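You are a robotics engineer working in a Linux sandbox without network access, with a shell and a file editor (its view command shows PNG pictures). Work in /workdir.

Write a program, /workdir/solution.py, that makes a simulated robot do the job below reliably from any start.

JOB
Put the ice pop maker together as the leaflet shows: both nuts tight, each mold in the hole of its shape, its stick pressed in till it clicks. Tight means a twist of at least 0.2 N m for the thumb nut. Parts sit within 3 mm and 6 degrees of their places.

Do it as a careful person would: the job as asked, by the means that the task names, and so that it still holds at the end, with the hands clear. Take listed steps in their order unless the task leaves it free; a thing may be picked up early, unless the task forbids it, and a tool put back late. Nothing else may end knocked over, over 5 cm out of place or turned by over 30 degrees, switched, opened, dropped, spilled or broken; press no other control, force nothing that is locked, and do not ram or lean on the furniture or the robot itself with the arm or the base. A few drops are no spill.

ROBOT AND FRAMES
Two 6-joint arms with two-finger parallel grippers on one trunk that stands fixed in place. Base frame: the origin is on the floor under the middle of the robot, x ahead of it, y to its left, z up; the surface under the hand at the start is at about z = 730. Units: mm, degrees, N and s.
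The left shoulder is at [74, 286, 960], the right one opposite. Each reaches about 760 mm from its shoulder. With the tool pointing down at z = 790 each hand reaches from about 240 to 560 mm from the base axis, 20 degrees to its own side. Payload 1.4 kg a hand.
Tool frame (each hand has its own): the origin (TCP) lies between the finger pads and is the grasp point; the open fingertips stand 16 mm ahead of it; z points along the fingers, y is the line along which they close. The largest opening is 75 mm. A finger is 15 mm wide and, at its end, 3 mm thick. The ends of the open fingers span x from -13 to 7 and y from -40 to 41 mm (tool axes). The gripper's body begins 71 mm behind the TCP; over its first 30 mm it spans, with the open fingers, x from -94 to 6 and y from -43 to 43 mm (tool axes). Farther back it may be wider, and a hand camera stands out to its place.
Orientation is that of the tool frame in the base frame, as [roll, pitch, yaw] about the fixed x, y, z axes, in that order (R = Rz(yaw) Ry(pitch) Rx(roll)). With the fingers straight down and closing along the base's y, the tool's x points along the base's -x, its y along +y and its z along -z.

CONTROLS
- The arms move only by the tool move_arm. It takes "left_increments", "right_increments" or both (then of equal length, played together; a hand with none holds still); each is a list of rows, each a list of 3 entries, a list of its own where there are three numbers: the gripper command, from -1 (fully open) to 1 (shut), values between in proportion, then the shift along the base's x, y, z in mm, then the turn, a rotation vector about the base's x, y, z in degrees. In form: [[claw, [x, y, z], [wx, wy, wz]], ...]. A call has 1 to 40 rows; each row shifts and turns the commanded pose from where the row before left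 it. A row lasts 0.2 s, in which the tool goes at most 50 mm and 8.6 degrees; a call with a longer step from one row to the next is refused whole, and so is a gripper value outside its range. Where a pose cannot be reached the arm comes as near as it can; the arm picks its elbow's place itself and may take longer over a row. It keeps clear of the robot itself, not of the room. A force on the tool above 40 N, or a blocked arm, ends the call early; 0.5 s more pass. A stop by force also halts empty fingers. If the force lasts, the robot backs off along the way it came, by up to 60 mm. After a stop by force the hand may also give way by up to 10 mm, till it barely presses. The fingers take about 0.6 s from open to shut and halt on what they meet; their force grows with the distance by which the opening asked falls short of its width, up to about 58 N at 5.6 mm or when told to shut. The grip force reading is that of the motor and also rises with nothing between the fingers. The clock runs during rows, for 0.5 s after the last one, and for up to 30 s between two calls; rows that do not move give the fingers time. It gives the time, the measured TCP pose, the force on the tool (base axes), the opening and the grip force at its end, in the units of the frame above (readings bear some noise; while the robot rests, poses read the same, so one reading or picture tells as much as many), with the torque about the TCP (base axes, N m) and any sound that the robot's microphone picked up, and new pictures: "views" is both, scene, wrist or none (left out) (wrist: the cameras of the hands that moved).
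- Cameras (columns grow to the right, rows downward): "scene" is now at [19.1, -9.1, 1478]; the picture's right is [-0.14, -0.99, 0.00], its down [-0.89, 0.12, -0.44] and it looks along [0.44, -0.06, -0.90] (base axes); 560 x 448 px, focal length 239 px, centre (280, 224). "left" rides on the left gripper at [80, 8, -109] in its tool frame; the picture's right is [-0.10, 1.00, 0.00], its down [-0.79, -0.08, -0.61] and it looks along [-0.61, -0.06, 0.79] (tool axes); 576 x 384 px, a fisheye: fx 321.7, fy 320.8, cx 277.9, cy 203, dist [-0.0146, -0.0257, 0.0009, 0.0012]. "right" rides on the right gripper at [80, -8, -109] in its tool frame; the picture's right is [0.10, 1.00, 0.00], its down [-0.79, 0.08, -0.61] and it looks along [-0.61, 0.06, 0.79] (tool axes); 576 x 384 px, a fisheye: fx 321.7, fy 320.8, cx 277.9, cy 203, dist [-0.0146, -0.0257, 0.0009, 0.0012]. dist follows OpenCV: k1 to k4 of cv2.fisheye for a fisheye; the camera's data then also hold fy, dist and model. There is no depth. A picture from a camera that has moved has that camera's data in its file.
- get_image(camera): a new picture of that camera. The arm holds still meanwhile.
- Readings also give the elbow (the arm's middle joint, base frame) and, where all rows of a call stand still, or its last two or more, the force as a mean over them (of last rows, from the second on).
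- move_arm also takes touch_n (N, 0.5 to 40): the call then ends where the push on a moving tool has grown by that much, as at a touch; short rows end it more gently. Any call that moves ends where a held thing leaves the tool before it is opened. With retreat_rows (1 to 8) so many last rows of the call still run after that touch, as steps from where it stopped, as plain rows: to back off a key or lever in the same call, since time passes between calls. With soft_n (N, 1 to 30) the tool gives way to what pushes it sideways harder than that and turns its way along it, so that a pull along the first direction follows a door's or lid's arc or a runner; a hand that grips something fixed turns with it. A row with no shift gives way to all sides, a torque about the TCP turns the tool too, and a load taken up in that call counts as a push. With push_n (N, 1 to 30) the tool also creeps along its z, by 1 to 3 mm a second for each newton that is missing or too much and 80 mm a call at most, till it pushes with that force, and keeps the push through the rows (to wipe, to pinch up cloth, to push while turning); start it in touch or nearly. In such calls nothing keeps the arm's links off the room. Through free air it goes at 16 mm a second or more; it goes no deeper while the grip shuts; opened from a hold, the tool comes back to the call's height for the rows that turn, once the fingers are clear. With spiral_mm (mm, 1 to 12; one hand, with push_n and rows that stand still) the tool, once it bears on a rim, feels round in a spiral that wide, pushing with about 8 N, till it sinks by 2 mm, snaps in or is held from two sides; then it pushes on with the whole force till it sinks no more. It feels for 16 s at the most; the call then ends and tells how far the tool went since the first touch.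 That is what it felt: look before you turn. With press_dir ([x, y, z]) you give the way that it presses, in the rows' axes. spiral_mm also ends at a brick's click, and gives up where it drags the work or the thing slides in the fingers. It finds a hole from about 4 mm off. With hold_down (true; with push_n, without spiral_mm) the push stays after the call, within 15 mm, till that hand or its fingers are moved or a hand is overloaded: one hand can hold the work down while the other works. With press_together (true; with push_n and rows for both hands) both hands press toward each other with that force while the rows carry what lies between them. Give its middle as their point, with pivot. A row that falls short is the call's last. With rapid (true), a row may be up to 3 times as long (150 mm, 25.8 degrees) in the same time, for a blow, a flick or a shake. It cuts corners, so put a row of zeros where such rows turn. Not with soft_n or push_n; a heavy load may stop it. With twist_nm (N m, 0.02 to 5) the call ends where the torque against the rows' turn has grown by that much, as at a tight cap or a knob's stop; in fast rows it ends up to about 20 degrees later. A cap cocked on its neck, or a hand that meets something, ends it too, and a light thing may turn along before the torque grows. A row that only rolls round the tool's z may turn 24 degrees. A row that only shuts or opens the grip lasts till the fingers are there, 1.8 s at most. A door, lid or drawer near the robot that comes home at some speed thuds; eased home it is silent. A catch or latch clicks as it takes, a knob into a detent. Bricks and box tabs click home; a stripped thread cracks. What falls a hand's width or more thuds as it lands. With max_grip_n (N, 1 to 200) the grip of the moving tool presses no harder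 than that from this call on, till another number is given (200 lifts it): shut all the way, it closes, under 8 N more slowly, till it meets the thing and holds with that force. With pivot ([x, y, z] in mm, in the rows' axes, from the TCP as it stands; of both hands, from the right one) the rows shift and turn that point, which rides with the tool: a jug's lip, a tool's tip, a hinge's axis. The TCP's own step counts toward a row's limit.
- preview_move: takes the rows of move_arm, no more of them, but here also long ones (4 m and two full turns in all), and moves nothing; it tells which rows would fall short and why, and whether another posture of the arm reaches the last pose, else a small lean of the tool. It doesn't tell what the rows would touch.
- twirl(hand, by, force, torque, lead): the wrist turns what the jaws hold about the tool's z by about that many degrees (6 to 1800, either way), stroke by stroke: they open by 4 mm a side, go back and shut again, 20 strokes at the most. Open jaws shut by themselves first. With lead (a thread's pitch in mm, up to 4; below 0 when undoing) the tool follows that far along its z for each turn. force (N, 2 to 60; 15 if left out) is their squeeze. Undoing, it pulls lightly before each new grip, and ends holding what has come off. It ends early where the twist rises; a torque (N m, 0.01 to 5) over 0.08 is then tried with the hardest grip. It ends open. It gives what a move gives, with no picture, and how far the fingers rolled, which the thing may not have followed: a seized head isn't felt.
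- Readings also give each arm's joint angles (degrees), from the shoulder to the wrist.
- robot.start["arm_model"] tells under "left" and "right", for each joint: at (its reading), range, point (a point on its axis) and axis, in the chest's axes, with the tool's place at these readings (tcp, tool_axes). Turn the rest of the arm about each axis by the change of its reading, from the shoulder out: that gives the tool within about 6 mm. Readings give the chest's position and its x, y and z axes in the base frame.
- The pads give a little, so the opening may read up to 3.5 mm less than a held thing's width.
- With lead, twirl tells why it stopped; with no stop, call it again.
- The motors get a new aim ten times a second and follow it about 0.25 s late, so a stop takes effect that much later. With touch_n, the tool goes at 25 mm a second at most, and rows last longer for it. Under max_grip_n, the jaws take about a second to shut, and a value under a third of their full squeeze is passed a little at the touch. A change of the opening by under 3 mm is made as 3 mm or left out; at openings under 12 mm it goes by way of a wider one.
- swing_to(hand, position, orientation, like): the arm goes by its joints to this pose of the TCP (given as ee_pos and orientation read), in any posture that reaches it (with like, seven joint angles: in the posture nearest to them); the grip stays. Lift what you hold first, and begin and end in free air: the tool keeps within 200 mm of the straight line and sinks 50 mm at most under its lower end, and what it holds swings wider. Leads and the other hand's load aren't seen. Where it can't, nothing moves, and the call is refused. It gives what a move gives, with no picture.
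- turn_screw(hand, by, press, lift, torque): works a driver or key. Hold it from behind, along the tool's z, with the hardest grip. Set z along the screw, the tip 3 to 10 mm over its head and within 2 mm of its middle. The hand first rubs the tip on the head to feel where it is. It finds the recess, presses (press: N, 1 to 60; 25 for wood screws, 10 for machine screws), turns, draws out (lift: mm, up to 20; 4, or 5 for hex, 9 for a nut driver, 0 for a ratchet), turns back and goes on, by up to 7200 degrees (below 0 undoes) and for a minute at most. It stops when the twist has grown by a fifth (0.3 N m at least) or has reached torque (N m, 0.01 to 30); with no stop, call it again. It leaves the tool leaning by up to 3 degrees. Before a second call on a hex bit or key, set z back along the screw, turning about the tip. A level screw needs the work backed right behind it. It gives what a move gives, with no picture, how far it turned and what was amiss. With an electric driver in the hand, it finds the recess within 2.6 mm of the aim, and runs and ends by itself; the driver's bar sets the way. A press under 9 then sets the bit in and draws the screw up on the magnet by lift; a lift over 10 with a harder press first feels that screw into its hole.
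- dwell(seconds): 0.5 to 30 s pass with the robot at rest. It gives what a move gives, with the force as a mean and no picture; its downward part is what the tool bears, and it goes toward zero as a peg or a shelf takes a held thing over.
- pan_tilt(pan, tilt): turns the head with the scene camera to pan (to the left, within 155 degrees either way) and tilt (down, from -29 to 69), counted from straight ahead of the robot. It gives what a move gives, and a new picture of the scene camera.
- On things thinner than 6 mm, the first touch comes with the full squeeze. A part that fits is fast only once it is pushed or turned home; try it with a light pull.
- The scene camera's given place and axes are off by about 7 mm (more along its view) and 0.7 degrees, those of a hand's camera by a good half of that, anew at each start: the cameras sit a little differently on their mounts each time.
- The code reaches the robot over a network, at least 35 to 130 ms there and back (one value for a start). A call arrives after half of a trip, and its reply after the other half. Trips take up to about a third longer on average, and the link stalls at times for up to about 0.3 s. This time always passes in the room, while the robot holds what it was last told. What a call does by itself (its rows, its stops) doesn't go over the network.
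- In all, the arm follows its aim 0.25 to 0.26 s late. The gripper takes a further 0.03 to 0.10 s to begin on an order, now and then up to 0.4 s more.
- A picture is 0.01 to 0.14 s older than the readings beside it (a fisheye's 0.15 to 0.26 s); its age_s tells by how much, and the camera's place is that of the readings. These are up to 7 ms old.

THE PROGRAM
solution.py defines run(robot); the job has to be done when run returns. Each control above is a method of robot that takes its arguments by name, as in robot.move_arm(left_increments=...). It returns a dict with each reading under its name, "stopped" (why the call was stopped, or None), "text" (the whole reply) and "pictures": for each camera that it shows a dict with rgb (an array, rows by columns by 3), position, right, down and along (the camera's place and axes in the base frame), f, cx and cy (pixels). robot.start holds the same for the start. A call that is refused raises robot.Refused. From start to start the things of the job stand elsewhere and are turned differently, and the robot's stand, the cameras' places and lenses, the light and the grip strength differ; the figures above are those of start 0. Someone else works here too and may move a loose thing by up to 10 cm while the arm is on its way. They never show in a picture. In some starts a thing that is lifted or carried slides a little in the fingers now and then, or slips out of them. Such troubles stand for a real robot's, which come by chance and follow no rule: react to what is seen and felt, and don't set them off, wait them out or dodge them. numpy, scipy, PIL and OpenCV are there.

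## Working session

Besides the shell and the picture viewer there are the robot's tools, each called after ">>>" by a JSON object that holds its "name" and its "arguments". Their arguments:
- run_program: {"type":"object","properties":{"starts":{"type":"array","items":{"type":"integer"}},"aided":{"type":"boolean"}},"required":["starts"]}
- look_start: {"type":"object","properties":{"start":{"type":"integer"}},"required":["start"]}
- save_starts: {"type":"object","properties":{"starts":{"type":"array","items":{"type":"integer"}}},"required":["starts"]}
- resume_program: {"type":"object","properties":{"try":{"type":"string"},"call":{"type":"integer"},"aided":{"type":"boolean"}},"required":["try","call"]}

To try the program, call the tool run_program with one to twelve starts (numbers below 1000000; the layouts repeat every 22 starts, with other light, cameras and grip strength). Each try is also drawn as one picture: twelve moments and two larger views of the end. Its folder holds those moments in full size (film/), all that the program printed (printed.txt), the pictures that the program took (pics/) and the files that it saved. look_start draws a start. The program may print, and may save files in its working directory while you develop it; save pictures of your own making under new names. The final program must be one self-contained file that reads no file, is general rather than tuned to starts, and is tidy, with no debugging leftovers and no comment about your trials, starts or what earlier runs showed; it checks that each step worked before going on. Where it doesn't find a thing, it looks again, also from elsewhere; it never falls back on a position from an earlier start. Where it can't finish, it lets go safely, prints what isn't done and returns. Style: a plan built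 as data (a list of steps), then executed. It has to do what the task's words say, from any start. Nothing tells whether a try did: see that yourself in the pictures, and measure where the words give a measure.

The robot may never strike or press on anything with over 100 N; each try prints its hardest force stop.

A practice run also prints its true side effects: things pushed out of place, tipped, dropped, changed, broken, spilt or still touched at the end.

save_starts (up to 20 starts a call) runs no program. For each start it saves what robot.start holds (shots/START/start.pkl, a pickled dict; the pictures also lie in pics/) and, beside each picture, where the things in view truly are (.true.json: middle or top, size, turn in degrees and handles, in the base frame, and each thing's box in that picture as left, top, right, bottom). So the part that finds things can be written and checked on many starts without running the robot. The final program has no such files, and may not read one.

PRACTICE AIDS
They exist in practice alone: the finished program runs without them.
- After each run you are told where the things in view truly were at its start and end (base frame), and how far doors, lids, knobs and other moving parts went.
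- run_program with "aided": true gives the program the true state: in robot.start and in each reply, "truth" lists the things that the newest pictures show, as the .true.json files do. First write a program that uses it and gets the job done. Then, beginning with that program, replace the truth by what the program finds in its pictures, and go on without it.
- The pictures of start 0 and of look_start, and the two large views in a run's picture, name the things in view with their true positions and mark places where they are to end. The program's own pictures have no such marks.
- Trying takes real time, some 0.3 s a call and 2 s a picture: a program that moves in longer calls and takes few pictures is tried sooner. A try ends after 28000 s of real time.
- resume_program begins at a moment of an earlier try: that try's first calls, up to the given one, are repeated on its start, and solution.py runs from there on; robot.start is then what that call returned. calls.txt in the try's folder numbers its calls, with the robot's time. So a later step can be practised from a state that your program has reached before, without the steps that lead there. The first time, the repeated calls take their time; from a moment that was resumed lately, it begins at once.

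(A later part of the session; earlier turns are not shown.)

View /workdir/runs/042_start101/film.png

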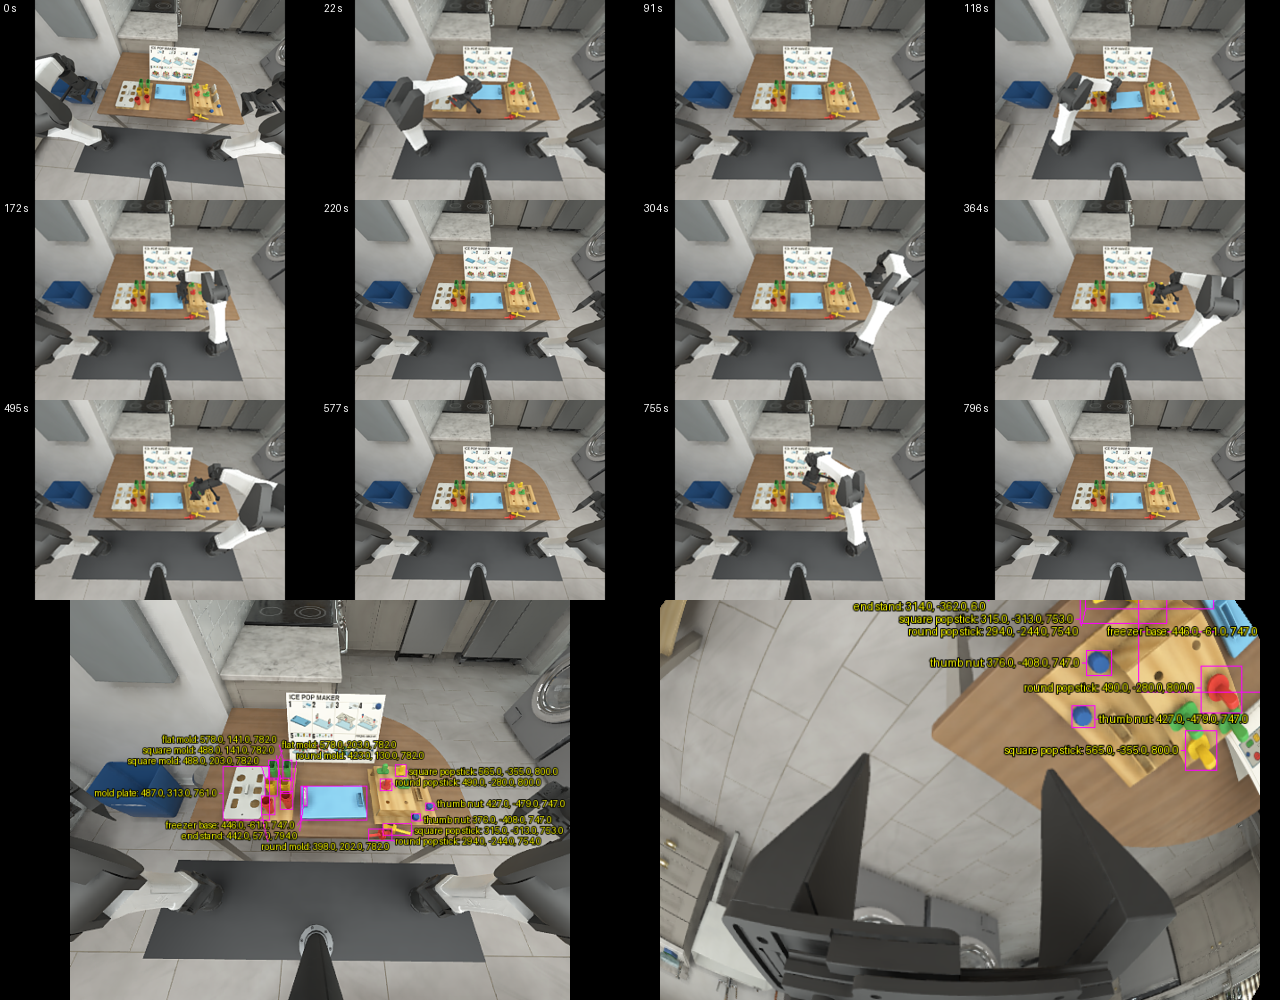

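```bash
cd /workdir; python3 dev/cs.py 042_start101 1.0 3 77-114; cat src/l_handling.py
```

```text
# ------------------------------------------------------------------ taking, carrying and letting go

GRIP_FORCE = {"base": 50, "rack": 50, "stand": 50, "plate": 200, "nut": 40, "mold": 25, "stick": 50}
NUDGED = np.array([1.5, 1.5, 0.3, 0.5, 0.5, 2.5])


def sliding_room(world, body, by, riders=()):
    """The least room that a thing has while it slides along the table by so much."""
    space = Space(world, "left", [body, *riders], alone=True)
    space.floor -= 50
    return space.piece_room(body.shape, shifted(body.T, along([by], 20))).min()


class Handler(Surveyor):
    """Takes things and moves them."""

    whim, rack_place = 0.0, None

    def confirm(self, body, hand):
        """Looks at a thing that is about to be taken, and makes sure that it is where it was."""
        world, before = self.world, body.T
        world.loosen([body], NUDGED)
        pictures = self.look(hand)
        wanted = 0.65 if body.kind == "nut" and self.whim < 1 else 0.5
        if body.support < wanted and not body.arm and not body.home:
            world.refit(pictures, body)
            body.doubted |= body.evidence > 20 and body.support < 0.4
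        self.expect_no_surprise()
        self.check_bore(body, pictures)
        if norm(gap(before, body.T)[0]) > 10 or angle(before[:3, 2], body.T[:3, 2]) > 8:
            body.doubted |= body.kind == "nut" and not body.arm and not body.home
            raise Failure(f"the {body.kind} has moved")

    def check_bore(self, body, pictures):
        if body.kind == "nut" and self.world.turn_up(pictures, body):
            raise Failure("the nut is the other way up")

    def disturb(self, body):
        """Takes in that the fingers may have shifted a thing, which is then looked for anew if it lies loose."""
        self.world.loosen([body], 2 * NUDGED)
        if not body.arm and not body.home:
            body.doubted = True
            self.world.loosen([self.world.one("rack")], NUDGED * LEVEL)

    def widest(self, body, hand, local, least):
        """The widest opening from the least up with which the fingers have room on their way in."""
        openings = np.minimum(least + np.array([14, 9, 4, 0]), FULL_OPEN)
        space = Space(self.world, hand, [body])
        room = np.min([space.room(np.tile(backed(body.T @ local, distance), (4, 1, 1)), openings)
                       for distance in (0, 15, 32, STAND_OFF)], 0)
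        return openings[np.minimum(room, (openings - least) / 2 + 4.5).argmax()]

    def reach(self, body, hand, local, opening):
        """Brings the open fingers round a thing, to a pose in its frame."""
        arm, self.openings[hand] = self.arms[hand], opening
        self.travel(hand, backed(body.T @ local, STAND_OFF), alone=not body.arm)
        self.confirm(body, hand)
        self.slide(hand, backed(body.T @ local, 32))
        self.settle(hand, backed(body.T @ local, 26), 1.5, 1.0, 1)
        if norm(gap(arm.T, backed(body.T @ local, 26))[0]) > 8:
            self.relax(hand)
            self.slide(hand, backed(arm.T, 30), pace=8)
            self.world.shake(2)
            raise Failure(f"the {hand} arm is held up on its way to the {body.kind}")
        self.slide(hand, body.T @ local, pace=5)
        self.settle(hand, body.T @ local, 1.5, 1.2, 4)
        if norm(gap(arm.reading, self.aims[hand])[0]) < 10:
            self.settle(hand, body.T @ local, 3, 3, 2)
        if norm(gap(arm.T, body.T @ local)[0]) > 5:
            self.disturb(body)
            raise Failure(f"the {hand} hand does not get to the {body.kind}")

    def pinch(self, body, hold):
        """Brings the fingers round a thing and shuts them on it; higher up if they meet a mold's collar."""
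        hand, arm = hold.hand, self.arms[hold.hand]
        local, least = hold.askew or (hold.T, hold.width + AJAR)
        self.reach(body, hand, local, self.widest(body, hand, local, least))
        self.open_to(hand, 0, max_grip_n=GRIP_FORCE[family(body.kind)])
        if family(body.kind) == "mold" and hold.T[2, 3] > COLLAR and arm.opening > hold.width + 3.5:
            self.open_to(hand, arm.opening + AJAR)
            self.settle(hand, arm.T @ pose(at=3.5 * hold.T[2, :3]), 1.5, 1.2, 2)
            self.open_to(hand, 0)
        if not max(hold.width - 5, 0.8) < arm.opening < hold.width + 3.5:
            self.disturb(body)
            raise Failure(f"the {body.kind} is not between the fingers")

    def note_held(self, body, hold):
        """Takes in that the fingers have shut on a thing, which centres it and turns it flat to them."""
        world, arm = self.world, self.arms[hold.hand]
        T, axes, pad = arm.T @ invert(hold.T), arm.T[:3, :3], apply(arm.T, PAD)
        if hold.askew:
            world.put(body, T, np.array([2.5, 1, 2.5, 3, 6, 3]), arm, axes, pad)
        else:
            world.pass_to(body, arm)
            world.loosen([body], np.array([0.4, 3, 0.4, 3, 1.5, 3]), axes, pad)
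            world.tie(body, T, arm, np.array([4, 0.3, 4, 0.4, 6, 0.4]), axes, pad)

    def check_hold(self, body, wary=False):
        """Makes sure by a picture how a thing lies in the fingers."""
        pictures = self.look(body.arm.hand, wary)
        self.expect_no_surprise()
        self.check_bore(body, pictures)

    def take(self, body, hold):
        """Takes a thing out of its place; if it is caught on the way, it is put back."""
        hand, arm, way = hold.hand, self.arms[hold.hand], hold.exit
        self.pinch(body, hold)
        self.note_held(body, hold)
        body.home = None
        if hold.askew:
            self.relax(hand)
            self.look(hand)
        if hold.askew or body.T[2, 2] < 0.97:
            way = Planner(self.world, body).way_out() or way
        poses = [arm.T, *shifted(arm.T, along([unit(way[0]) * min(norm(way[0]), 7), *way], 30))]
        for count, T in enumerate(poses[1:]):
            self.slide(hand, T, pace=7, rest=0)
            lag = gap(arm.reading, self.aims[hand])[0]
            if norm(lag[:2]) > 12 or lag[2] > 20:
                self.relax(hand)
                for back in poses[count::-1]:
                    self.slide(hand, back, pace=7, rest=0)
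                self.let_go(hand)
                self.disturb(body)
                raise Failure(f"the {body.kind} is caught on its way out")
        self.check_hold(body)

    def let_go(self, hand):
        """Opens the fingers and draws them back."""
        arm = self.arms[hand]
        self.world.jolt(arm)
        if arm.load:
            self.world.pass_to(arm.load, None)
        self.open_to(hand, arm.opening + AJAR + 2)
        self.slide(hand, backed(arm.T, 50), pace=8)

    def hand_over(self, body, leg):
        giver = body.arm.hand
        self.travel(giver, leg.T @ invert(body.grip))
        self.check_hold(body)
        self.pinch(body, leg.next)
        self.note_held(body, leg.next)
        self.let_go(giver)
        self.world.jolt(body.arm)
        self.park(giver)
        self.check_hold(body)

    def put_down(self, body, T):
        """Sets a held thing down on a flat place."""
        hand = body.arm.hand
        self.travel(hand, shifted(T, 30 * Z) @ invert(body.grip))
        self.look(hand)
        self.line_up(body, shifted(T, 6 * Z), 3)
        self.lower(hand, body.T[2, 3] - T[2, 3] + 3)
        self.let_go(hand)
        rest = shifted(T, (body.T[:3, 3] - T[:3, 3]) * (1, 1, 0))
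        self.world.put(body, rest, np.array([3, 3, 1, 1, 1, 4] if T[2, 2] > 0.99 else [4, 4, 3, 6, 6, 6]))
        self.look(hand)

    def lay_aside(self, body):
        """Frees the hand that holds a thing, by putting the thing wherever it can rest."""
        planner = Planner(self.world, body)
        T = planner.resting_place(planner.held())
        if T is None:
            raise Failure(f"there is no place to put the {body.kind} down")
        self.put_down(body, T)

    def nudge(self, body, hold):
        """Pushes a thing along with the fingertips, after which it has to be found anew."""
        arm, (by,) = self.arms[hold.hand], hold.exit
        self.reach(body, hold.hand, hold.T, hold.width)
        start = arm.T
        for step in along([by], 20):
            self.slide(hold.hand, shifted(start, step), pace=4)
        body.T, body.doubted = shifted(body.T, (arm.T - start)[:3, 3] * (1, 1, 0) - 5 * unit(by)), True
        self.world.loosen([body], 4 * NUDGED)
        self.slide(hold.hand, shifted(arm.T, -5 * unit(by)))
        self.slide(hold.hand, backed(arm.T, 50), pace=8)
        raise Failure(f"the {body.kind} had to be pushed into the open")

    def drag(self, body, near, by, riders=()):
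        """Slides the base or the rack along the table by a socket near a point, with what rides on it."""
        every, holds, group = grasps_of(body.kind), [], [body, *riders]
        poses, openings = body.T @ every.poses, every.widths + AJAR
        for hand in HANDS:
            costs = hardship(Space(self.world, hand, alone=True), [poses, backed(poses, STAND_OFF)], openings)
            stages = [shifted(poses, by / 2), shifted(poses, by), backed(shifted(poses, by), 50)]
            costs += hardship(Space(self.world, hand, group, alone=True), stages, openings)
            costs += every.costs + poses[:, 2, 2] + norm(poses[:, :3, 3] - near) / 100
            costs += self.whim * CHANCE.random(len(costs))
            holds += [Hold(hand, every.poses[i], every.widths[i], costs[i]) for i in best_of(costs, poses, 1)]
        if not holds:
            raise Failure(f"no hand reaches the {body.kind}")
        hold = min(holds, key=lambda hold: hold.cost)
        hand, arm = hold.hand, self.arms[hold.hand]
        self.pinch(body, hold)
        start = arm.T
        for pace in (6, 3):
            self.slide(hand, shifted(start, by), pace)
        for each in group:
            each.T = twist(np.concatenate(gap(start, arm.T)) * LEVEL, start[:3, 3]) @ each.T
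        self.world.loosen(group, np.array([2, 2, 0.1, 0.05, 0.05, 3]), about=arm.T[:3, 3])
        self.relax(hand)
        self.let_go(hand)
        self.look(hand)
        self.expect_no_surprise()

    def cargo(self, rack):
        """The loose parts that rest on the rack."""
        return [body for body in self.world.bodies if body.kind in PARTS and not body.arm and not body.home
                and (abs(apply(invert(rack.T), body.centre)[:2]) < 115).all()]

    def draw_rack(self, part, cost):
        """Slides the rack nearer, if a part on it costs much less to take then; tells whether it did."""
        world, rack = self.world, self.world.one("rack")
        cargo, by = self.cargo(rack), (world.table[0, 0] + 70 - rack.T[0, 3]) * X
        if part not in cargo or norm(by) < 50 or self.whim > 2:
            return False
        with imagined([rack, *cargo], by):
            if Planner(world, part).least_cost() > min(cost - 2.5, HARD):
                return False
        if sliding_room(world, rack, by, cargo) < 8:
            if self.whim < 1:
                raise Failure("other things lie in the way of the rack")
            return False
        self.rack_place = self.rack_place or tuple(rack.T[:3, 3])
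        self.drag(rack, rack.centre, by, cargo)
        return True

    def fetch(self, bodies, seat):
        """Gets one of some parts into a hand that can seat it; gives the part and its pose in the seat."""
        for load in [arm.load for arm in self.arms.values() if arm.load and arm.load not in bodies]:
            self.lay_aside(load)
        bodies = [body for body in bodies if body.arm] or bodies
        for _ in range(7):
            legs = [(body, Planner(self.world, body, self.whim).leg(seat)) for body in bodies]
            body, leg = min(legs, key=lambda each: each[1].cost if each[1] else np.inf)
            cost = leg.hold.cost + 2 * min(self.whim, 1) if leg and leg.to != "nudge" else np.inf
            if cost > HARD and self.draw_rack(body, cost):
                continue
            if not leg:
                break
            bodies = [body]
            if leg.to == "nudge":
                self.nudge(body, leg.hold)
            if not body.arm:
                self.take(body, leg.hold)
                shift, rotation = gap(leg.hold.T, invert(body.grip))
                if norm(shift) > 6 or norm(rotation) > 10:
                    continue
            if leg.to == "seat":
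                return body, leg.T
            if leg.to == "over":
                self.hand_over(body, leg)
            else:
                self.put_down(body, leg.T)
        raise Failure(f"no way is found to bring the {bodies[0].kind} to its place")

    def withdraw(self, hand):
        """Gets a hand out of a tight spot, back along its fingers or upward."""
        arm, space = self.arms[hand], Space(self.world, hand)
        load = arm.load and (arm.load.shape, arm.load.grip)
        if not load and self.openings[hand] == 0:
            self.relax(hand)
            self.open_to(hand, arm.opening + AJAR + 5)
        if space.room([arm.T], load=load)[0] > 12:
            return
        plain, aslant = [Z] if load else [-arm.T[:3, 2], Z], unit(rot(Z, range(0, 360, 45)) @ X + Z / 3)
        ways = []
        for bonus, directions in ((8, plain), (0, aslant)):
            for length, direction in itertools.product((50, 90), directions):
                poses = np.array(between(arm.T, shifted(arm.T, length * direction), 10, 9))
                if arm.solve(poses)[1].min() > 1:
                    room = space.room(poses, load=load)
                    ways.append((bonus + min(room[-1], 15) + 3 * min(room.min(), 6), poses[-1]))
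        if ways:
            self.slide(hand, max(ways, key=lambda way: way[0])[1], pace=7)

    def off_by(self, body, T, level):
        """How far a thing lies sideways from where it would be at pose T, from its underside up to a level."""
        low, high = body.shape.solids[0].low, body.shape.solids[0].high
        corners = block((low[0], high[0]), (low[1], high[1]), (0, level)) * (0.85, 0.5, 1)
        return norm((apply(body.T, corners) - apply(T, corners))[:, :2]).max()

    def line_up(self, body, T, within, level=0.0, tries=6):
        """Brings a held thing to T, until it lies no more than so far to the side or meets something below."""
        hand = body.arm.hand
        while tries > 0:
            above = max(body.T[2, 3] - T[2, 3] - 12, 0)
            self.slide(hand, shifted(T, above * Z) @ invert(body.grip), pace=6)
            tries -= 0.25 if above else 1
            if self.strain(hand) > 9 or self.off_by(body, T, level) < within and abs(body.T[2, 3] - T[2, 3]) < 2:
                break

    def sink(self, body, T, ease):
        """Lowers a held thing to T by short steps, unless it meets something and the strain grows beyond ease."""
        hand = body.arm.hand
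        for _ in range(5):
            above = body.T[2, 3] - T[2, 3]
            if above > 1.5 and self.strain(hand) < ease:
                self.slide(hand, shifted(T, max(above - 7, 0) * Z) @ invert(body.grip), pace=2.5)

    def lower(self, hand, depth):
        """Aims the tool so much lower, less by what it presses on something already."""
        depth -= max(self.strain(hand) - 4, 0)
        self.steer(hand, [shifted(self.aims[hand], -depth * Z)], 3, 9)
```

View /workdir/v/a.png

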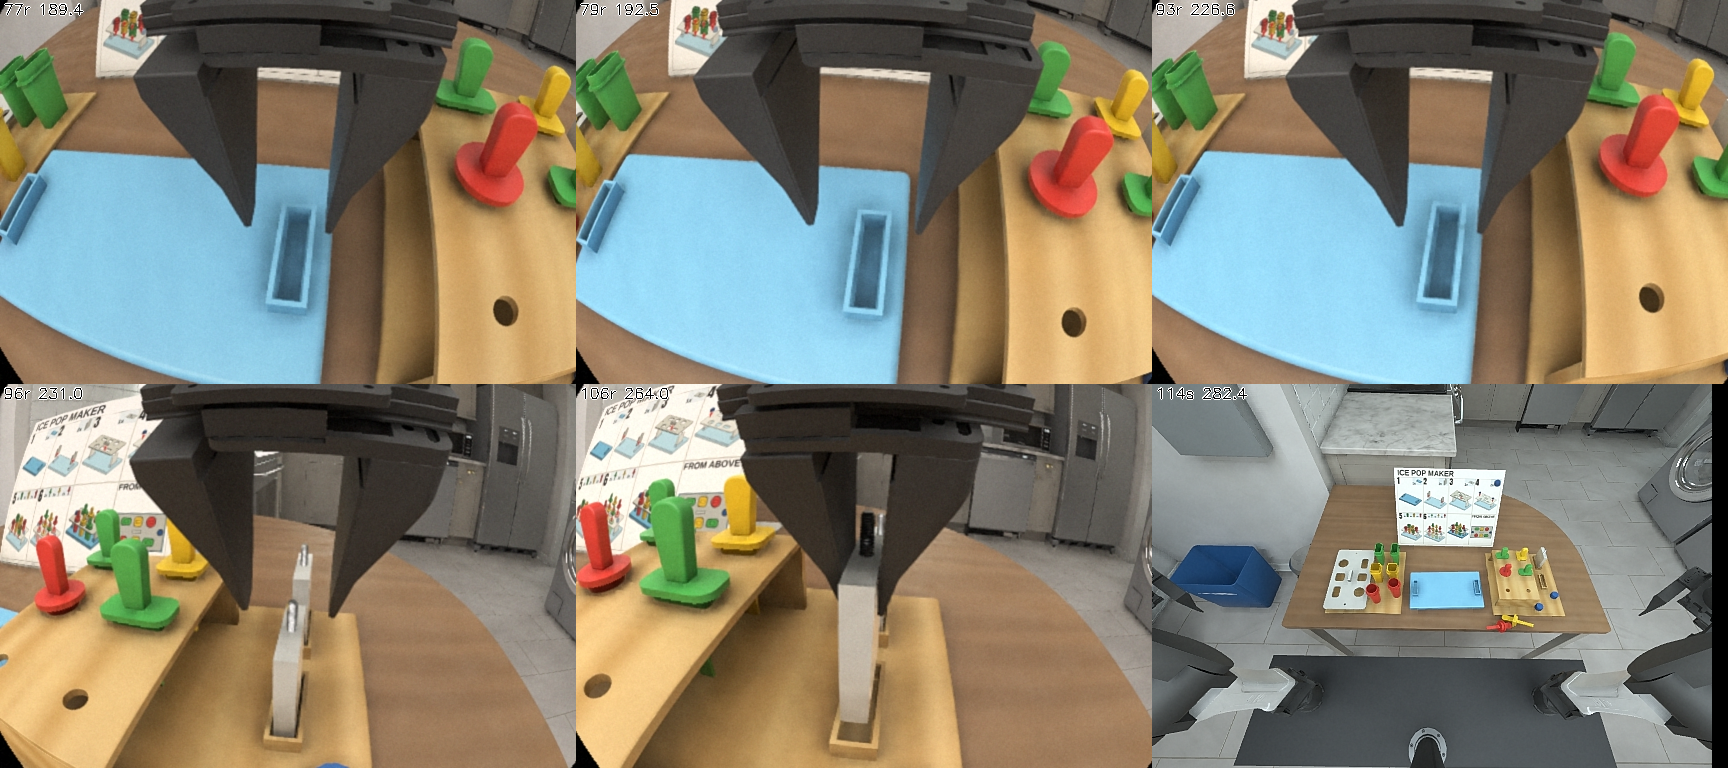

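```bash
cd /workdir; cat src/f_space.py; cat src/g_rig.py
```

```text
# ------------------------------------------------------------------ room to move

ROOMY = 30.0


def distances(shape, points, within):
    """The least distance from a shape for each row of points."""
    return shape.distance(points.reshape(-1, 3), within).reshape(len(points), -1).min(1)


def separation(a, b, relative):
    """The distance of shape a, at each of its poses in b's frame, from shape b; ROOMY at most."""
    return np.concatenate([np.minimum(distances(b, apply(batch, a.probes), ROOMY),
                                      distances(a, apply(invert(batch), b.probes), ROOMY))
                           for batch in np.array_split(relative, 1 + len(relative) // 300)])


def hand_pieces(opening):
    """The pieces of a hand: shape, pose in the tool's frame, and the extra room that each is given."""
    fingers = [(FINGERS[side], pose(at=np.multiply.outer(opening, Y) * side / 2), 0) for side in (1, -1)]
    return fingers + [(PALM, np.eye(4), 3), (CAMERA, np.eye(4), 3)]


def hand_room(poses, openings, things):
    """The room between a hand at each of some poses and some shapes, each with its pose."""
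    return np.min([separation(piece, shape, invert(T) @ poses @ local) - extra
                   for piece, local, extra in hand_pieces(openings) for shape, T in things], 0)


class Space:
    """What stands in the way of one arm. The other arm counts unless it is to make way."""

    def __init__(self, world, hand, without=(), alone=False):
        self.arm, self.balls, self.floor = world.arms[hand], np.zeros((0, 3)), world.floor
        self.things = [(MAST, np.eye(4))] + [
            (body.shape, body.T) for body in world.bodies
            if body not in without and body.arm is not self.arm and not (alone and body.arm)]
        if not alone:
            other = world.arms[OTHER[hand]]
            self.add_arm(other, other.T, other.opening)

    def add_arm(self, arm, T, opening):
        self.things += [(shape, T @ local) for shape, local, _ in hand_pieces(opening)]
        self.balls = arm.balls(arm.solve(T)[0])
        return self

    def near(self, centres, radius):
        """The things that balls of that radius may come near, each with the indices of those balls."""
        for shape, T in self.things:
            local = (centres - T[:3, 3]) @ T[:3, :3]
            which = np.flatnonzero(norm(local - local.clip(shape.low, shape.high)) < radius + ROOMY)
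            if len(which):
                yield shape, T, which, local[which]

    def piece_room(self, piece, poses):
        """The room that a shape has at each of some poses."""
        room = np.minimum((poses[:, 2, :3] @ piece.probes.T).min(1) + poses[:, 2, 3] - self.floor, ROOMY)
        for shape, T, which, _ in self.near(apply(poses, piece.centre), piece.radius):
            room[which] = np.minimum(room[which], separation(piece, shape, invert(T) @ poses[which]))
        return room

    def room(self, poses, opening=None, load=None):
        """The room that the arm has with its tool at each of some poses. load is a shape and its grip."""
        arm, poses = self.arm, np.asarray(poses)
        pieces = hand_pieces(arm.opening if opening is None else opening) + ([(*load, 0)] if load else [])
        q = arm.solve(poses)[0]
        balls, close = arm.balls(q), np.flatnonzero(poses[:, 0, 3] < 330)
        others = np.concatenate([balls[:, :UPPER_BALLS], np.tile(self.balls, (len(poses), 1, 1))], 1)
        room = np.full(len(poses), ROOMY)
        for piece, local, extra in pieces:
            own = poses @ local
            to_arms = distances(piece, apply(invert(own), others), ARM_BALL + ROOMY) - ARM_BALL
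            room = np.minimum(room, np.minimum(self.piece_room(piece, own) - extra, to_arms))
            if len(close):  # The arm's controller keeps clear of the platform by the readings, not by the truth.
                own = (links(arm.hand, q)[0] @ local)[close]
                room[close] = np.minimum(room[close], separation(piece, SHAPES["platform"], own) - 2 - extra)
        moving = balls[:, 4:]
        centres, ball_room = moving.reshape(-1, 3), moving[..., 2].ravel() - self.floor
        for shape, _, which, local in self.near(centres, ARM_BALL):
            ball_room[which] = np.minimum(ball_room[which], shape.distance(local, ARM_BALL + ROOMY))
        if len(self.balls):
            ball_room = np.minimum(ball_room, cdist(centres, self.balls).min(1) - ARM_BALL)
        return np.minimum(room, ball_room.reshape(len(poses), -1).min(1) - ARM_BALL)

    def way(self, corners, load, wanted):
        """Whether the arm is free on straight lines between joint angles; near the ends it needs less room."""
        q = np.vstack([corners[:1]] + [np.linspace(a, b, 2 + int(strides(self.arm.hand, a, b) * 2.5))[1:]
                                       for a, b in zip(corners, corners[1:])])
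        poses = self.arm.nearly(q)
        room = self.room(poses, load=load)
        gone = np.r_[0, np.cumsum(norm(np.diff(poses[:, :3, 3], axis=0)))]
        needed = np.minimum(np.minimum(room[0] - 1.5 + 0.1 * gone, room[-1] - 1.5 + 0.1 * (gone[-1] - gone)), wanted)
        return (room >= needed).all()

    def toil(self, route):
        """The cost of a route by its length and, lest a load fall far, by its height."""
        hand = self.arm.hand
        height = links(hand, np.array(route))[0][:, 2, 3].max() if self.arm.load else 0
        return sum(strides(hand, a, b) for a, b in zip(route, route[1:])) + height / 20

    def route(self, T, wanted=20):
        """Joint angles through which the tool gets to T without touching anything, or None."""
        arm = self.arm
        load = arm.load and (arm.load.shape, arm.load.grip)
        goal = arm.solve(T)[0]
        if self.way(np.array([arm.q, goal]), load, wanted):
            return [arm.q, goal]
        count, routes = 200, []
        ends = np.array([arm.T, T])
        rise = CHANCE.uniform(0, 1, (count, 1)) * np.maximum(1030 - ends[:, 2, 3], 90)
        back = CHANCE.uniform(0, 1, (count, 2, 1)) ** 2 * 120 * ends[:, :3, 2]
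        aside = CHANCE.normal(size=(count, 2, 3)) * CHANCE.choice((0, 0, 45), (count, 2, 1)) * (1, 1, 0)
        vias, slack = arm.solve(pose(ends[:, :3, :3], ends[:, :3, 3] + rise[..., None] * Z - back + aside))
        for k, (first, second) in enumerate(vias):
            if slack[k].min() > 0:
                routes.append([arm.q, first, second, goal])
            middle = (arm.q + goal) / 2 + CHANCE.normal(size=6) * (25, 25, 25, 30, 25, 15) * CHANCE.uniform(0.2, 1.2)
            if arm.solve(arm.nearly(middle))[1] > 3 and (abs(arm.solve(arm.nearly(middle))[0] - middle) < 1).all():
                routes += [[arm.q, middle, goal]] + [[arm.q, first, middle, second, goal]] * int(slack[k].min() > 0)
        routes.sort(key=self.toil)
        inner = np.vstack([route[1:-1] for route in routes])
        rooms = np.split(self.room(arm.nearly(inner), load=load), np.cumsum([len(route) - 2 for route in routes]))
        for route, room in zip(routes, rooms):
            if room.min() >= wanted and self.way(np.array(route), load, wanted):
                return route
        return self.route(T, wanted / 2) if wanted > 6 else None


def strides(hand, a, b):
    """How many rows of a call the way between two sets of joint angles takes at an easy pace."""
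    poses = links(hand, np.linspace(a, b, 5))[0]
    cosines = ((poses[1:, :3, :3] * poses[:-1, :3, :3]).sum((1, 2)) - 1) / 2
    return max(norm(np.diff(poses[:, :3, 3], axis=0)).max() / 9, np.arccos(cosines.clip(-1, 1)).max() / RAD / 1.8)
# ------------------------------------------------------------------ moving and looking

LENS = np.array([80.0, 0, -109])
SIGHT = rot(Y, -20) @ Z
PARKED = np.array([-58.0, -8, 92, 82, 90, 0])
# By so many degrees a joint comes to rest short of its aim, while so much of its former lag is lost.
FRICTION, FADING = np.array([0.17, 0.35, 0.27, 0.24, 0.2, 0.16]), np.array([0.4, 0.5, 0.55, 0.2, 0.1, 0.1])


class Failure(Exception):
    """Something did not work out; the step that it belongs to is begun again."""


class NoWay(Failure):
    """An arm has stayed where it was, for want of a free way."""


def in_sight(world, T, points, without=()):
    """Which points the camera of a hand at pose T would show."""
    x, y, z = (apply(invert(T), points) - LENS).T
    seen = (z > 0) & (-x > 0.1 * z) & (-x < 0.62 * z) & (abs(y) < 0.8 * z)
    eye = apply(T, LENS)
    for body in world.bodies:
        i = np.flatnonzero(seen & (body not in without))
        seen[i] = depth_of(body.shape, body.T, eye, unit(points[i] - eye)) > norm(points[i] - eye) - 3
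    return seen


class Rig:
    """The robot, with the estimate that its readings and pictures feed."""

    def __init__(self, robot):
        self.robot, self.reply = robot, robot.start
        self.forget()
        self.aims = {hand: arm.reading for hand, arm in self.arms.items()}
        self.openings = {hand: FULL_OPEN for hand in HANDS}
        self.trips = {hand: 9 for hand in HANDS}

    def forget(self):
        self.world = World(self.reply)
        self.arms, self.looks = self.world.arms, {hand: 0 for hand in HANDS}

    def call(self, name, **options):
        try:
            self.reply = getattr(self.robot, name)(**options)
        except self.robot.Refused as refusal:
            raise Failure(f"a call was refused: {refusal}") from None
        self.world.read(self.reply)
        if any(sound in str(self.reply.get("heard")) for sound in ("snap", "click")):
            for stick, arm in itertools.product(self.world.all("stick"), self.arms.values()):
                stick.clicked |= norm(apply(stick.T, 80 * Z) - arm.T[:3, 3]) < 35
        return self.reply

    def check_loads(self):
        """Fails if the fingers that held a thing have shut on nothing."""
        for arm in self.arms.values():
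            body = arm.load
            if body and arm.opening < min(arm.span / 2, 4):
                self.world.put(body, shifted(body.T, (TABLE + 20 - body.centre[2]) * Z), np.ones(6))
                body.doubted = True
                raise Failure(f"the {body.kind} has slipped out of the {arm.hand} hand")

    def row(self, hand, A, B):
        shift, rotation = gap(A, B)
        return [float(np.clip(1 - 2 * self.openings[hand] / FULL_OPEN, -1, 1)), shift.tolist(), rotation.tolist()]

    def play(self, hand, aims, **options):
        """Aims a hand's motors at some poses in turn; tells whether they went through all of them."""
        for first in range(0, len(aims), 40):
            part = aims[first:first + 40]
            rows = [self.row(hand, A, B) for A, B in zip([self.aims[hand]] + part, part)]
            reply = self.call("move_arm", **{hand + "_increments": rows}, **options)
            through = not reply["stopped"] and not any("out of reach" in key for key in reply)
            self.aims[hand] = part[-1] if through else self.arms[hand].reading
            self.trips[hand] *= through
            self.check_loads()
            if not through:
                return False
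        return True

    def aim_for(self, hand, T):
        """Where to aim the motors for the tool to go from where it is to the true pose T."""
        arm = self.arms[hand]
        goal, lag = joints(hand, arm.reading_for(T))[0], joints(hand, self.aims[hand])[0] - arm.q
        moving = 1 - np.exp(-abs(goal - arm.q) / 0.3)
        return links(hand, goal + lag + moving * (FRICTION * np.sign(goal - arm.q) - FADING * lag))[0]

    def strain(self, hand):
        """How far below the tool its motors are aimed."""
        return self.arms[hand].reading[2, 3] - self.aims[hand][2, 3]

    def steer(self, hand, corners, mm, degrees, rest=1, **options):
        """Aims the motors along straight lines through some poses, by so much a row at most."""
        corners = [self.aims[hand], *corners]
        aims = [T for A, B in zip(corners, corners[1:]) for T in between(A, B, mm, degrees)]
        return self.play(hand, aims + aims[-1:] * rest, **options)

    def follow(self, hand, poses, degrees, **options):
        """Moves the tool through true poses that lie close together."""
        return self.steer(hand, [self.aim_for(hand, T) for T in poses], 20, degrees, **options)

    def slide(self, hand, T, pace=12, rest=1):
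        """Moves the tool straight to T, by at most pace mm a row."""
        return self.steer(hand, [self.aim_for(hand, T)], pace, min(pace / 2, 6), rest)

    def settle(self, hand, T, mm=0.5, degrees=0.4, tries=4):
        """Takes out what the soft joints have left of the way to T."""
        for _ in range(tries):
            shift, rotation = gap(self.arms[hand].T, T)
            if norm(shift) < mm and norm(rotation) < degrees:
                break
            self.slide(hand, T)

    def relax(self, hand):
        """Aims the motors at where the tool is, so that it presses on nothing."""
        self.steer(hand, [self.arms[hand].reading], 12, 6, 0)

    def travel(self, hand, T, alone=True):
        """Takes the tool to T by a free way, as a rule after the other arm has made room."""
        arm = self.arms[hand]
        if alone:
            self.park(OTHER[hand])
        route = Space(self.world, hand).route(T) if arm.solve(T)[1] > 0 else None
        if route is None:
            raise NoWay(f"the {hand} hand finds no free way")
        route[0], route[-1] = (joints(hand, each)[0] for each in (self.aims[hand], arm.reading_for(T)))
        aims = []
        for a, b in zip(route, route[1:]):
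            count = strides(hand, a, b) + 2
            times = np.linspace(0, 1, 200)
            speeds = np.cumsum(np.minimum(np.minimum(times, 1 - times) * count / 2, 1) + 0.01)
            shares = np.interp(np.linspace(0, 1, math.ceil(count) + 1), times, speeds - speeds[0])[1:]
            aims += list(links(hand, a + (b - a) * (shares / shares[-1])[:, None])[0])
        if not self.steer(hand, aims, 49, 8.5, 0) and (self.reply["stopped"] or norm(gap(arm.T, T)[0]) > 15):
            raise Failure(f"the {hand} arm was stopped on its way: {self.reply['stopped']}")
        # A stop leaves the motors' aim unknown; it is where the tool comes to rest, on average, after a free trip.
        self.trips[hand] += 1
        aim = self.aims[hand]
        self.aims[hand] = twist(np.concatenate(gap(aim, arm.reading)) / self.trips[hand], aim[:3, 3]) @ aim

    def park(self, hand):
        arm = self.arms[hand]
        if abs(arm.q - PARKED).max() > 5:
            self.travel(hand, arm.nearly(PARKED), alone=False)

    def open_to(self, hand, opening, **options):
        self.openings[hand] = min(opening, FULL_OPEN)
        self.play(hand, [self.aims[hand]] * 2, **options)

    def snap(self, hand):
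        """A picture of a hand's camera, once the arm is at rest."""
        self.play(hand, [self.aims[hand]], views="wrist")
        return self.world.picture(hand, self.reply["pictures"][hand])

    def look(self, hand, wary=False):
        """Takes a picture and refines the estimate by it; wary, if what the hand holds has likely slid."""
        world, arm, pictures = self.world, self.arms[hand], [self.snap(hand)]
        self.looks[hand] += 1
        if arm.load:
            world.slip(arm.load)
        world.fit(pictures, with_fingers=self.looks[hand] < 5)
        if arm.load and arm.load.support < 0.5:
            world.slip(arm.load, 5)
            world.fit(pictures, [arm.load])
        if arm.load and (wary or arm.load.support < 0.5 or arm.load.evidence > 60):
            world.refit(pictures, arm.load, 1.2)
        world.watch(pictures)
        return pictures

    def overview(self):
        """A picture of the head camera with both arms out of its way, and empty hands open for further looks."""
        for hand in HANDS:
            self.park(hand)
            if not self.arms[hand].load:
                self.open_to(hand, FULL_OPEN)
        return self.world.picture("scene", self.call("pan_tilt", pan=0, tilt=60)["pictures"]["scene"])

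    def viewpoints(self, hand, targets, near, flattest, count=140):
        """Free poses, at random, from which a hand's camera looks at one of the targets."""
        arm, tries = self.arms[hand], 40 * count
        R = rot(Z, CHANCE.uniform(0, 360, tries)) @ rot(Y, CHANCE.uniform(0, 90, tries))
        R = R @ rot(Z, CHANCE.uniform(0, 360, tries)) @ DOWN
        sight, targets = R @ SIGHT, targets[CHANCE.integers(len(targets), size=tries)]
        poses = pose(R, targets - sight * CHANCE.uniform(near, 380, (tries, 1)) - R @ LENS)
        slope = np.arccos(-sight[:, 2]) / RAD
        poses = poses[(arm.solve(poses)[1] > 6) & (slope < flattest)][:3 * count]
        if len(poses):
            load = arm.load and (arm.load.shape, arm.load.grip)
            poses = poses[Space(self.world, hand).room(poses, load=load) > 24]
        return poses[:count]

    def scan(self, hand, points, most, earlier=(), near=220, flattest=60):
        """Takes pictures until each of the points was seen from several sides, or so many are taken."""
        arm, pictures = self.arms[hand], []
        self.park(OTHER[hand])
        poses = self.viewpoints(hand, points, near, flattest)
        if not len(poses):
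            return pictures
        to_eyes = apply(poses, LENS)[:, None] - points
        worth = np.array([in_sight(self.world, T, points) for T in poses]) * np.minimum(290 / norm(to_eyes), 1) ** 2

        def discount(T):
            to_eye = apply(T, LENS) - points
            apart = np.arccos((unit(to_eyes) * unit(to_eye)).sum(-1).clip(-1, 1)) / RAD
            worth[:] *= 1 - in_sight(self.world, T, points) * (norm(to_eye) < 420) * (1 - 0.5 * ramp(apart, 10, 45))

        for picture in earlier:
            if picture.name in HANDS:
                discount(picture.tool)
        for _ in range(most + 2):
            if len(pictures) == most or worth.sum(1).max() < 0.02 * len(points):
                break
            best = (worth.sum(1) / (1 + 0.002 * abs(arm.solve(poses)[0] - arm.q).max(1))).argmax()
            worth[best] = 0
            with contextlib.suppress(NoWay):
                self.travel(hand, poses[best])
                pictures += self.look(hand)
                discount(poses[best])
        return pictures
```

```bash
cd /workdir; cat dev/dry.py; cat src/n_job.py src/o_run.py
```

```text
# dry.py N...: the whole plan on a surveyed world with a kinematic robot and no pictures
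from vw import *
import vw,io,contextlib
from vw import _hold,_tilt
class Fake:
    class Refused(Exception): pass
    def __init__(s,w):
        s.w=w;s.T={h:w.arms[h].reading for h in HANDS};s.op={h:75. for h in HANDS};s.n=0;s.t=0;s.width={h:0 for h in HANDS};s.start=s.reply()
    def reply(s,**k):
        o=dict(stopped=None,time=s.t,**k)
        for h in HANDS:
            o[h+'_ee_pos']=s.T[h][:3,3].tolist();o[h+'_orientation']=Rotation.from_matrix(s.T[h][:3,:3]).as_euler('xyz',degrees=True).tolist();o[h+'_gripper_width']=s.op[h];o[h+'_torque']=[0,0,.4];o[h+'_wrist_force']=[0,0,0]
        return o
    def move_arm(s,**k):
        s.n+=1;s.t+=.6
        for h in [h for h in HANDS if h+'_increments' in k]:
            for c,d,w in k[h+'_increments']:
                m=3 if k.get('rapid') else 1
                if norm(d)>50*m or norm(w)>8.6*m: raise s.Refused('long row')
                T=pose(turn(w)@s.T[h][:3,:3],s.T[h][:3,3]+d);s.t+=.2;s.op[h]=max((1-c)*37.5,s.width[h] if c>.99 else 0)
                if joints(h,T)[1]<-8: print('   OUT OF REACH',joints(h,T)[0].round());return s.reply(**{'out of reach':1})
                s.T[h]=T
        return s.reply()
vw.FRICTION[:]=0
class Dry(Job):
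    def __init__(s,w):
        s.robot=Fake(w);s.reply=s.robot.start;s.world=w;s.arms=w.arms;s.aims={h:a.reading for h,a in w.arms.items()};s.openings={h:75 for h in HANDS};s.looks={h:9 for h in HANDS};s.trips={h:9 for h in HANDS};s.notes=[]
    def look(s,hand,wary=False): return []
    def confirm(s,body,hand): pass
    def review(s):
        for b in s.world.bodies: b.doubted=False
    def nudge(s,b,h): s.notes.append(f'N{h.hand[0]}c{h.cost:.1f}');super().nudge(b,h)
    def survey(s,*_): pass
    def scan(s,*a,**k): return []
    def pinch(s,b,h):
        s.robot.width[h.hand]=h.width;s.notes.append(f'{h.hand[0]}w{h.width:.0f}t{_tilt(b.T@h.T)}c{h.cost:.1f}{"A" if h.askew else ""}');super().pinch(b,h)
    def put_down(s,b,T): s.notes.append('shelf');super().put_down(b,T);b.T=T
    def hand_over(s,b,l): s.notes.append('over');super().hand_over(b,l)
    def set_in(s,b,seat,T):
        hand=b.arm.hand;s.notes.append(f'>{seat.parent.kind[:4]} t{_tilt(seat.parent.T@T@invert(b.grip))}');s.insert(b,seat,T);s.slide(hand,seat.parent.T@T@invert(b.grip));s.let_go(hand);b.T=shifted(seat.parent.T@T,23*Z*bool(seat.force and os.environ.get('STUCK')))
    def drive(s,b,hand,way,depth,forces):
        if not b.arm: b.clicked=True
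        else: s.slide(hand,shifted(s.arms[hand].T,-min(depth,misfit(b,seat_of(s.world,b.kind,min(s.world.all('flat mold'),key=lambda m:norm(m.centre-b.centre)).home))[1])*Z))
        return 20
    def pressing(s,*a):
        r=super().pressing(*a);s.notes.append(f'P{r[0][0]}t{_tilt(a[0].T@r[1])}');return r
    def screw_down(s,nut,seat,hand):
        s.notes.append(f'sweep{len(sweep(s.world,hand,seat.parent))}');s.let_go(hand);nut.T=seat.parent.T@pose(at=NUT_ENDS*Z);return .4
    def attempt(s,step,count):
        s.notes=[];t=time.time();buf=io.StringIO()
        with contextlib.redirect_stdout(buf): r=vw._attempt(s,step,count)
        bad=[l for l in buf.getvalue().split('\n') if l and not l.startswith(('  [','The '))]
        line=f'{describe(step)}: {" ".join(s.notes)}'+(f' ({time.time()-t:.0f}s)' if time.time()-t>15 else '')
        costs=[float(x.split("c")[1].strip("A")) for x in s.notes if x[1]=='w' and 'c' in x]
        if VERBOSE or bad or max(costs+[0])>6: print(' ',line,'|',[b.split(': ')[-1][:60] for b in bad][:2] or '',flush=True)
        if not r and os.environ.get('DUMP'): dump(s.world,f'/tmp/fail{s.name}_{describe(step).replace(" ","_")}.pkl')
        return r
import vw as _v
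VERBOSE=os.environ.get('V');_v.ATTEMPTS=int(os.environ.get('A',3))
if __name__=='__main__':
  for n in sys.argv[1:]:
    w=load(f'worlds/{n}.pkl');job=Dry(w);job.name=n;job.done=[];t=time.time();print('layout',n,flush=True)
    left=job.execute(PLAN);print('  LEFT',[describe(s) for s in left][:6],f'cpu {time.time()-t:.0f} sim {job.robot.t:.0f}',flush=True)
# ------------------------------------------------------------------ the job

# Steps of one stage may be taken in any order; a stage begins when the one before it is done.
Step = collections.namedtuple("Step", "stage action kind where", defaults=["", ""])
PLAN = [
    Step(0, "survey"),
    Step(1, "draw_near", "base"),
    Step(2, "stand_up", "sticks"),
    *[Step(3, "place", "stand", where) for where in ("left", "right")],
    Step(4, "place", "plate", "top"),
    *[Step(5, "screw", "nut", where) for where in ("right", "left")],
    *[Step(6, "place", form + " mold", where) for where in ("far", "near") for form in FORMS],
    *[Step(7, "plug", form + " stick", where) for where in ("far", "near") for form in FORMS],
    Step(8, "put_back", "rack"),
    Step(9, "inspect"),
]
ATTEMPTS, WITHIN_REACH = 18, 440.0


class Job(Fitter):
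    """The actions of the plan, and its execution."""

    done = ()

    def pull_for(self, base):
        """The shift that brings the base's sockets to where a hand reaches down on them, and the one that needs it."""
        farthest_pull = min(self.world.table[0, 0] + 70 - base.T[0, 3], 0)
        shifts = block(np.arange(0, farthest_pull - 1, -10), (0, -15, 15, 30, 45), (0,))
        sockets = apply(base.T, block((STUD_X, -STUD_X), (0,), (0,))) + shifts[:, None]
        beyond = np.min([norm((sockets - foot)[..., :2]) for foot in ARM_FOOT.values()], 0) - WITHIN_REACH
        beyond = np.maximum(beyond, sockets[..., 0] - WITHIN_REACH).clip(0)
        rooms = np.array([sliding_room(self.world, base, by) for by in shifts])
        costs = 4 * beyond.max(1) + norm(shifts * (0.5, 1, 0)) + 8 * (min(rooms[0], 20) - rooms).clip(0)
        best = costs.argmin() if costs[0] - costs.min() > 35 else 0
        return shifts[best], sockets[0, beyond[0].argmax()]

    def draw_near(self, kind, _):
        base = self.world.one(kind)
        for _ in range(3):
            by, socket = self.pull_for(base)
            if not by.any():
                break
            self.drag(base, socket, by)

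    def stand_up(self, *_):
        """Stands those sticks in the rack that would be hard to get at once the assembly is in the way."""
        world = self.world
        for stick in [stick for stick in world.all("stick") if stick.arm or stick.T[2, 2] < 0.9]:
            if not stick.arm:
                gone = [body for body in world.bodies if body.kind in COUNTS]
                assembly = world.add("assembly", world.one("base").T, np.zeros(6))
                later = Planner(world, stick, without=gone).least_cost()
                world.remove(assembly)
                if later < 6 + 2 * self.whim or later < Planner(world, stick).least_cost() + 1.5:
                    continue
            for seat in rack_seats(world)[:3]:
                if Planner(world, stick, self.whim).leg(seat):
                    self.set_in(stick, seat, self.fetch([stick], seat)[1])
                    break

    def occupant(self, kind, where):
        """The part that is in a place, if there is one."""
        bodies = self.world.all(kind)
        if all(body.home != where for body in bodies):
            with contextlib.suppress(Failure):
                seat = seat_of(self.world, kind, where)
                for body in [body for body in bodies if not body.home and not body.arm and sits(body, seat)][:1]:
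                    body.home = where
        return next((body for body in bodies if body.home == where), None)

    def spares(self, kind):
        bodies = [body for body in self.world.all(kind) if not body.home]
        if not bodies:
            raise Failure(f"no {kind} is found")
        return bodies

    def place(self, kind, where):
        if kind.split()[0] in FORMS and not any(arm.load for arm in self.arms.values()):
            self.straighten()
        seat, body = seat_of(self.world, kind, where), self.occupant(kind, where)
        if not body:
            body, T = self.fetch(self.spares(kind), seat)
            self.set_in(body, seat, T)
            body.home = where
        return body, seat

    def screw(self, kind, where):
        seat, nut = seat_of(self.world, kind, where), self.occupant(kind, where)
        if nut:
            hand = max(HANDS, key=lambda hand: len(sweep(self.world, hand, seat.parent)))
        else:
            nut, _ = self.fetch(self.spares(kind), seat)
            hand = nut.arm.hand
            self.start_nut(nut, seat)
            nut.home = where
        torque = self.screw_down(nut, seat, hand)
        print(f"The {where} nut is tight, with {torque:.2f} N m.")

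    def plug(self, kind, where):
        stick, seat = self.place(kind, where)
        if not stick.clicked and seat.force and misfit(stick, seat)[1] > CAP - PLUG:
            self.wedge_on(stick, seat)
        if not stick.clicked:
            self.press_home(stick, seat)
        print(f"The {where} {kind}", "has clicked." if stick.clicked else "is pressed home.")

    def put_back(self, kind, _):
        """Slides the rack back to its place, if it was drawn nearer."""
        rack = self.world.one(kind)
        for _ in range(3):
            if not self.rack_place or norm(self.rack_place - rack.T[:3, 3]) < 20:
                return
            self.drag(rack, rack.centre, (self.rack_place - rack.T[:3, 3]) * (1, 1, 0), self.cargo(rack))
        raise Failure("the rack does not go back to its place")

    def inspect(self, *_):
        """Looks the assembly over from both sides, and makes sure that every part is still in its place."""
        world = self.world
        world.shake()
        points = apply(world.one("plate").T, block(np.linspace(-120, 120, 7), (-43, 43), (25,)))
        for hand in HANDS:
            self.scan(hand, points, 2, flattest=70)
        self.expect_no_surprise()
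        self.straighten()
        for body in world.built():
            if body.kind.split()[0] in FORMS and not sits(body, seat_of(world, body.kind, body.home), 1.5):
                body.home = None
                raise Failure(f"a {body.kind} has come out of its place")
        for hand in HANDS:
            self.park(hand)

    def recover(self, keep):
        """Gets the hands clear, puts down what they hold unless it is to be kept, and looks round."""
        for _ in range(4):
            try:
                for hand in HANDS:
                    self.withdraw(hand)
                for body in [arm.load for arm in self.arms.values() if arm.load]:
                    if body.doubted or not keep:
                        with contextlib.suppress(Failure):
                            self.review()
                        self.lay_aside(body)
                if self.done:
                    self.review()
                return
            except Exception as failure:
                print("While recovering:", failure)

    def attempt(self, step, count):
        """Tries a step; tells whether it worked."""
        self.whim = min(0.5 * count, 3)
        try:
            getattr(self, step.action)(step.kind, step.where)
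            return True
        except Exception as failure:
            print(f"{describe(step)}, attempt {count + 1}: {failure}")
            self.recover(keep=count % 3 < 2 and count + 1 < ATTEMPTS)
            return False

    def execute(self, plan):
        """Takes the steps stage by stage, a failed one again after the others; gives those that are not done."""
        counts, step = collections.Counter(), None
        while True:
            self.done = [each for each in self.done if not each.where or self.occupant(each.kind, each.where)]
            left = [each for each in plan if each not in self.done]
            ready = [each for each in left if each.stage == left[0].stage and counts[each] < ATTEMPTS]
            if not ready:
                return left
            if step not in ready or not any(arm.load for arm in self.arms.values()):
                step = min(ready, key=lambda each: counts[each] // 2)
            if self.attempt(step, counts[step]):
                self.done.append(step)
            counts[step] += 1

    def finish(self):
        self.recover(keep=False)
        with contextlib.suppress(Failure):
            self.put_back("rack", "")
        for hand in HANDS:
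            with contextlib.suppress(Failure):
                self.park(hand)


def describe(step):
    return " ".join(word for word in (step.action.replace("_", " "), step.where, step.kind) if word)
def run(robot):
    job = Job(robot)
    left = job.execute(PLAN)
    if left:
        job.finish()
        print("Not done:", "; ".join(describe(step) for step in left))
    else:
        print("The ice pop maker is assembled.")
```

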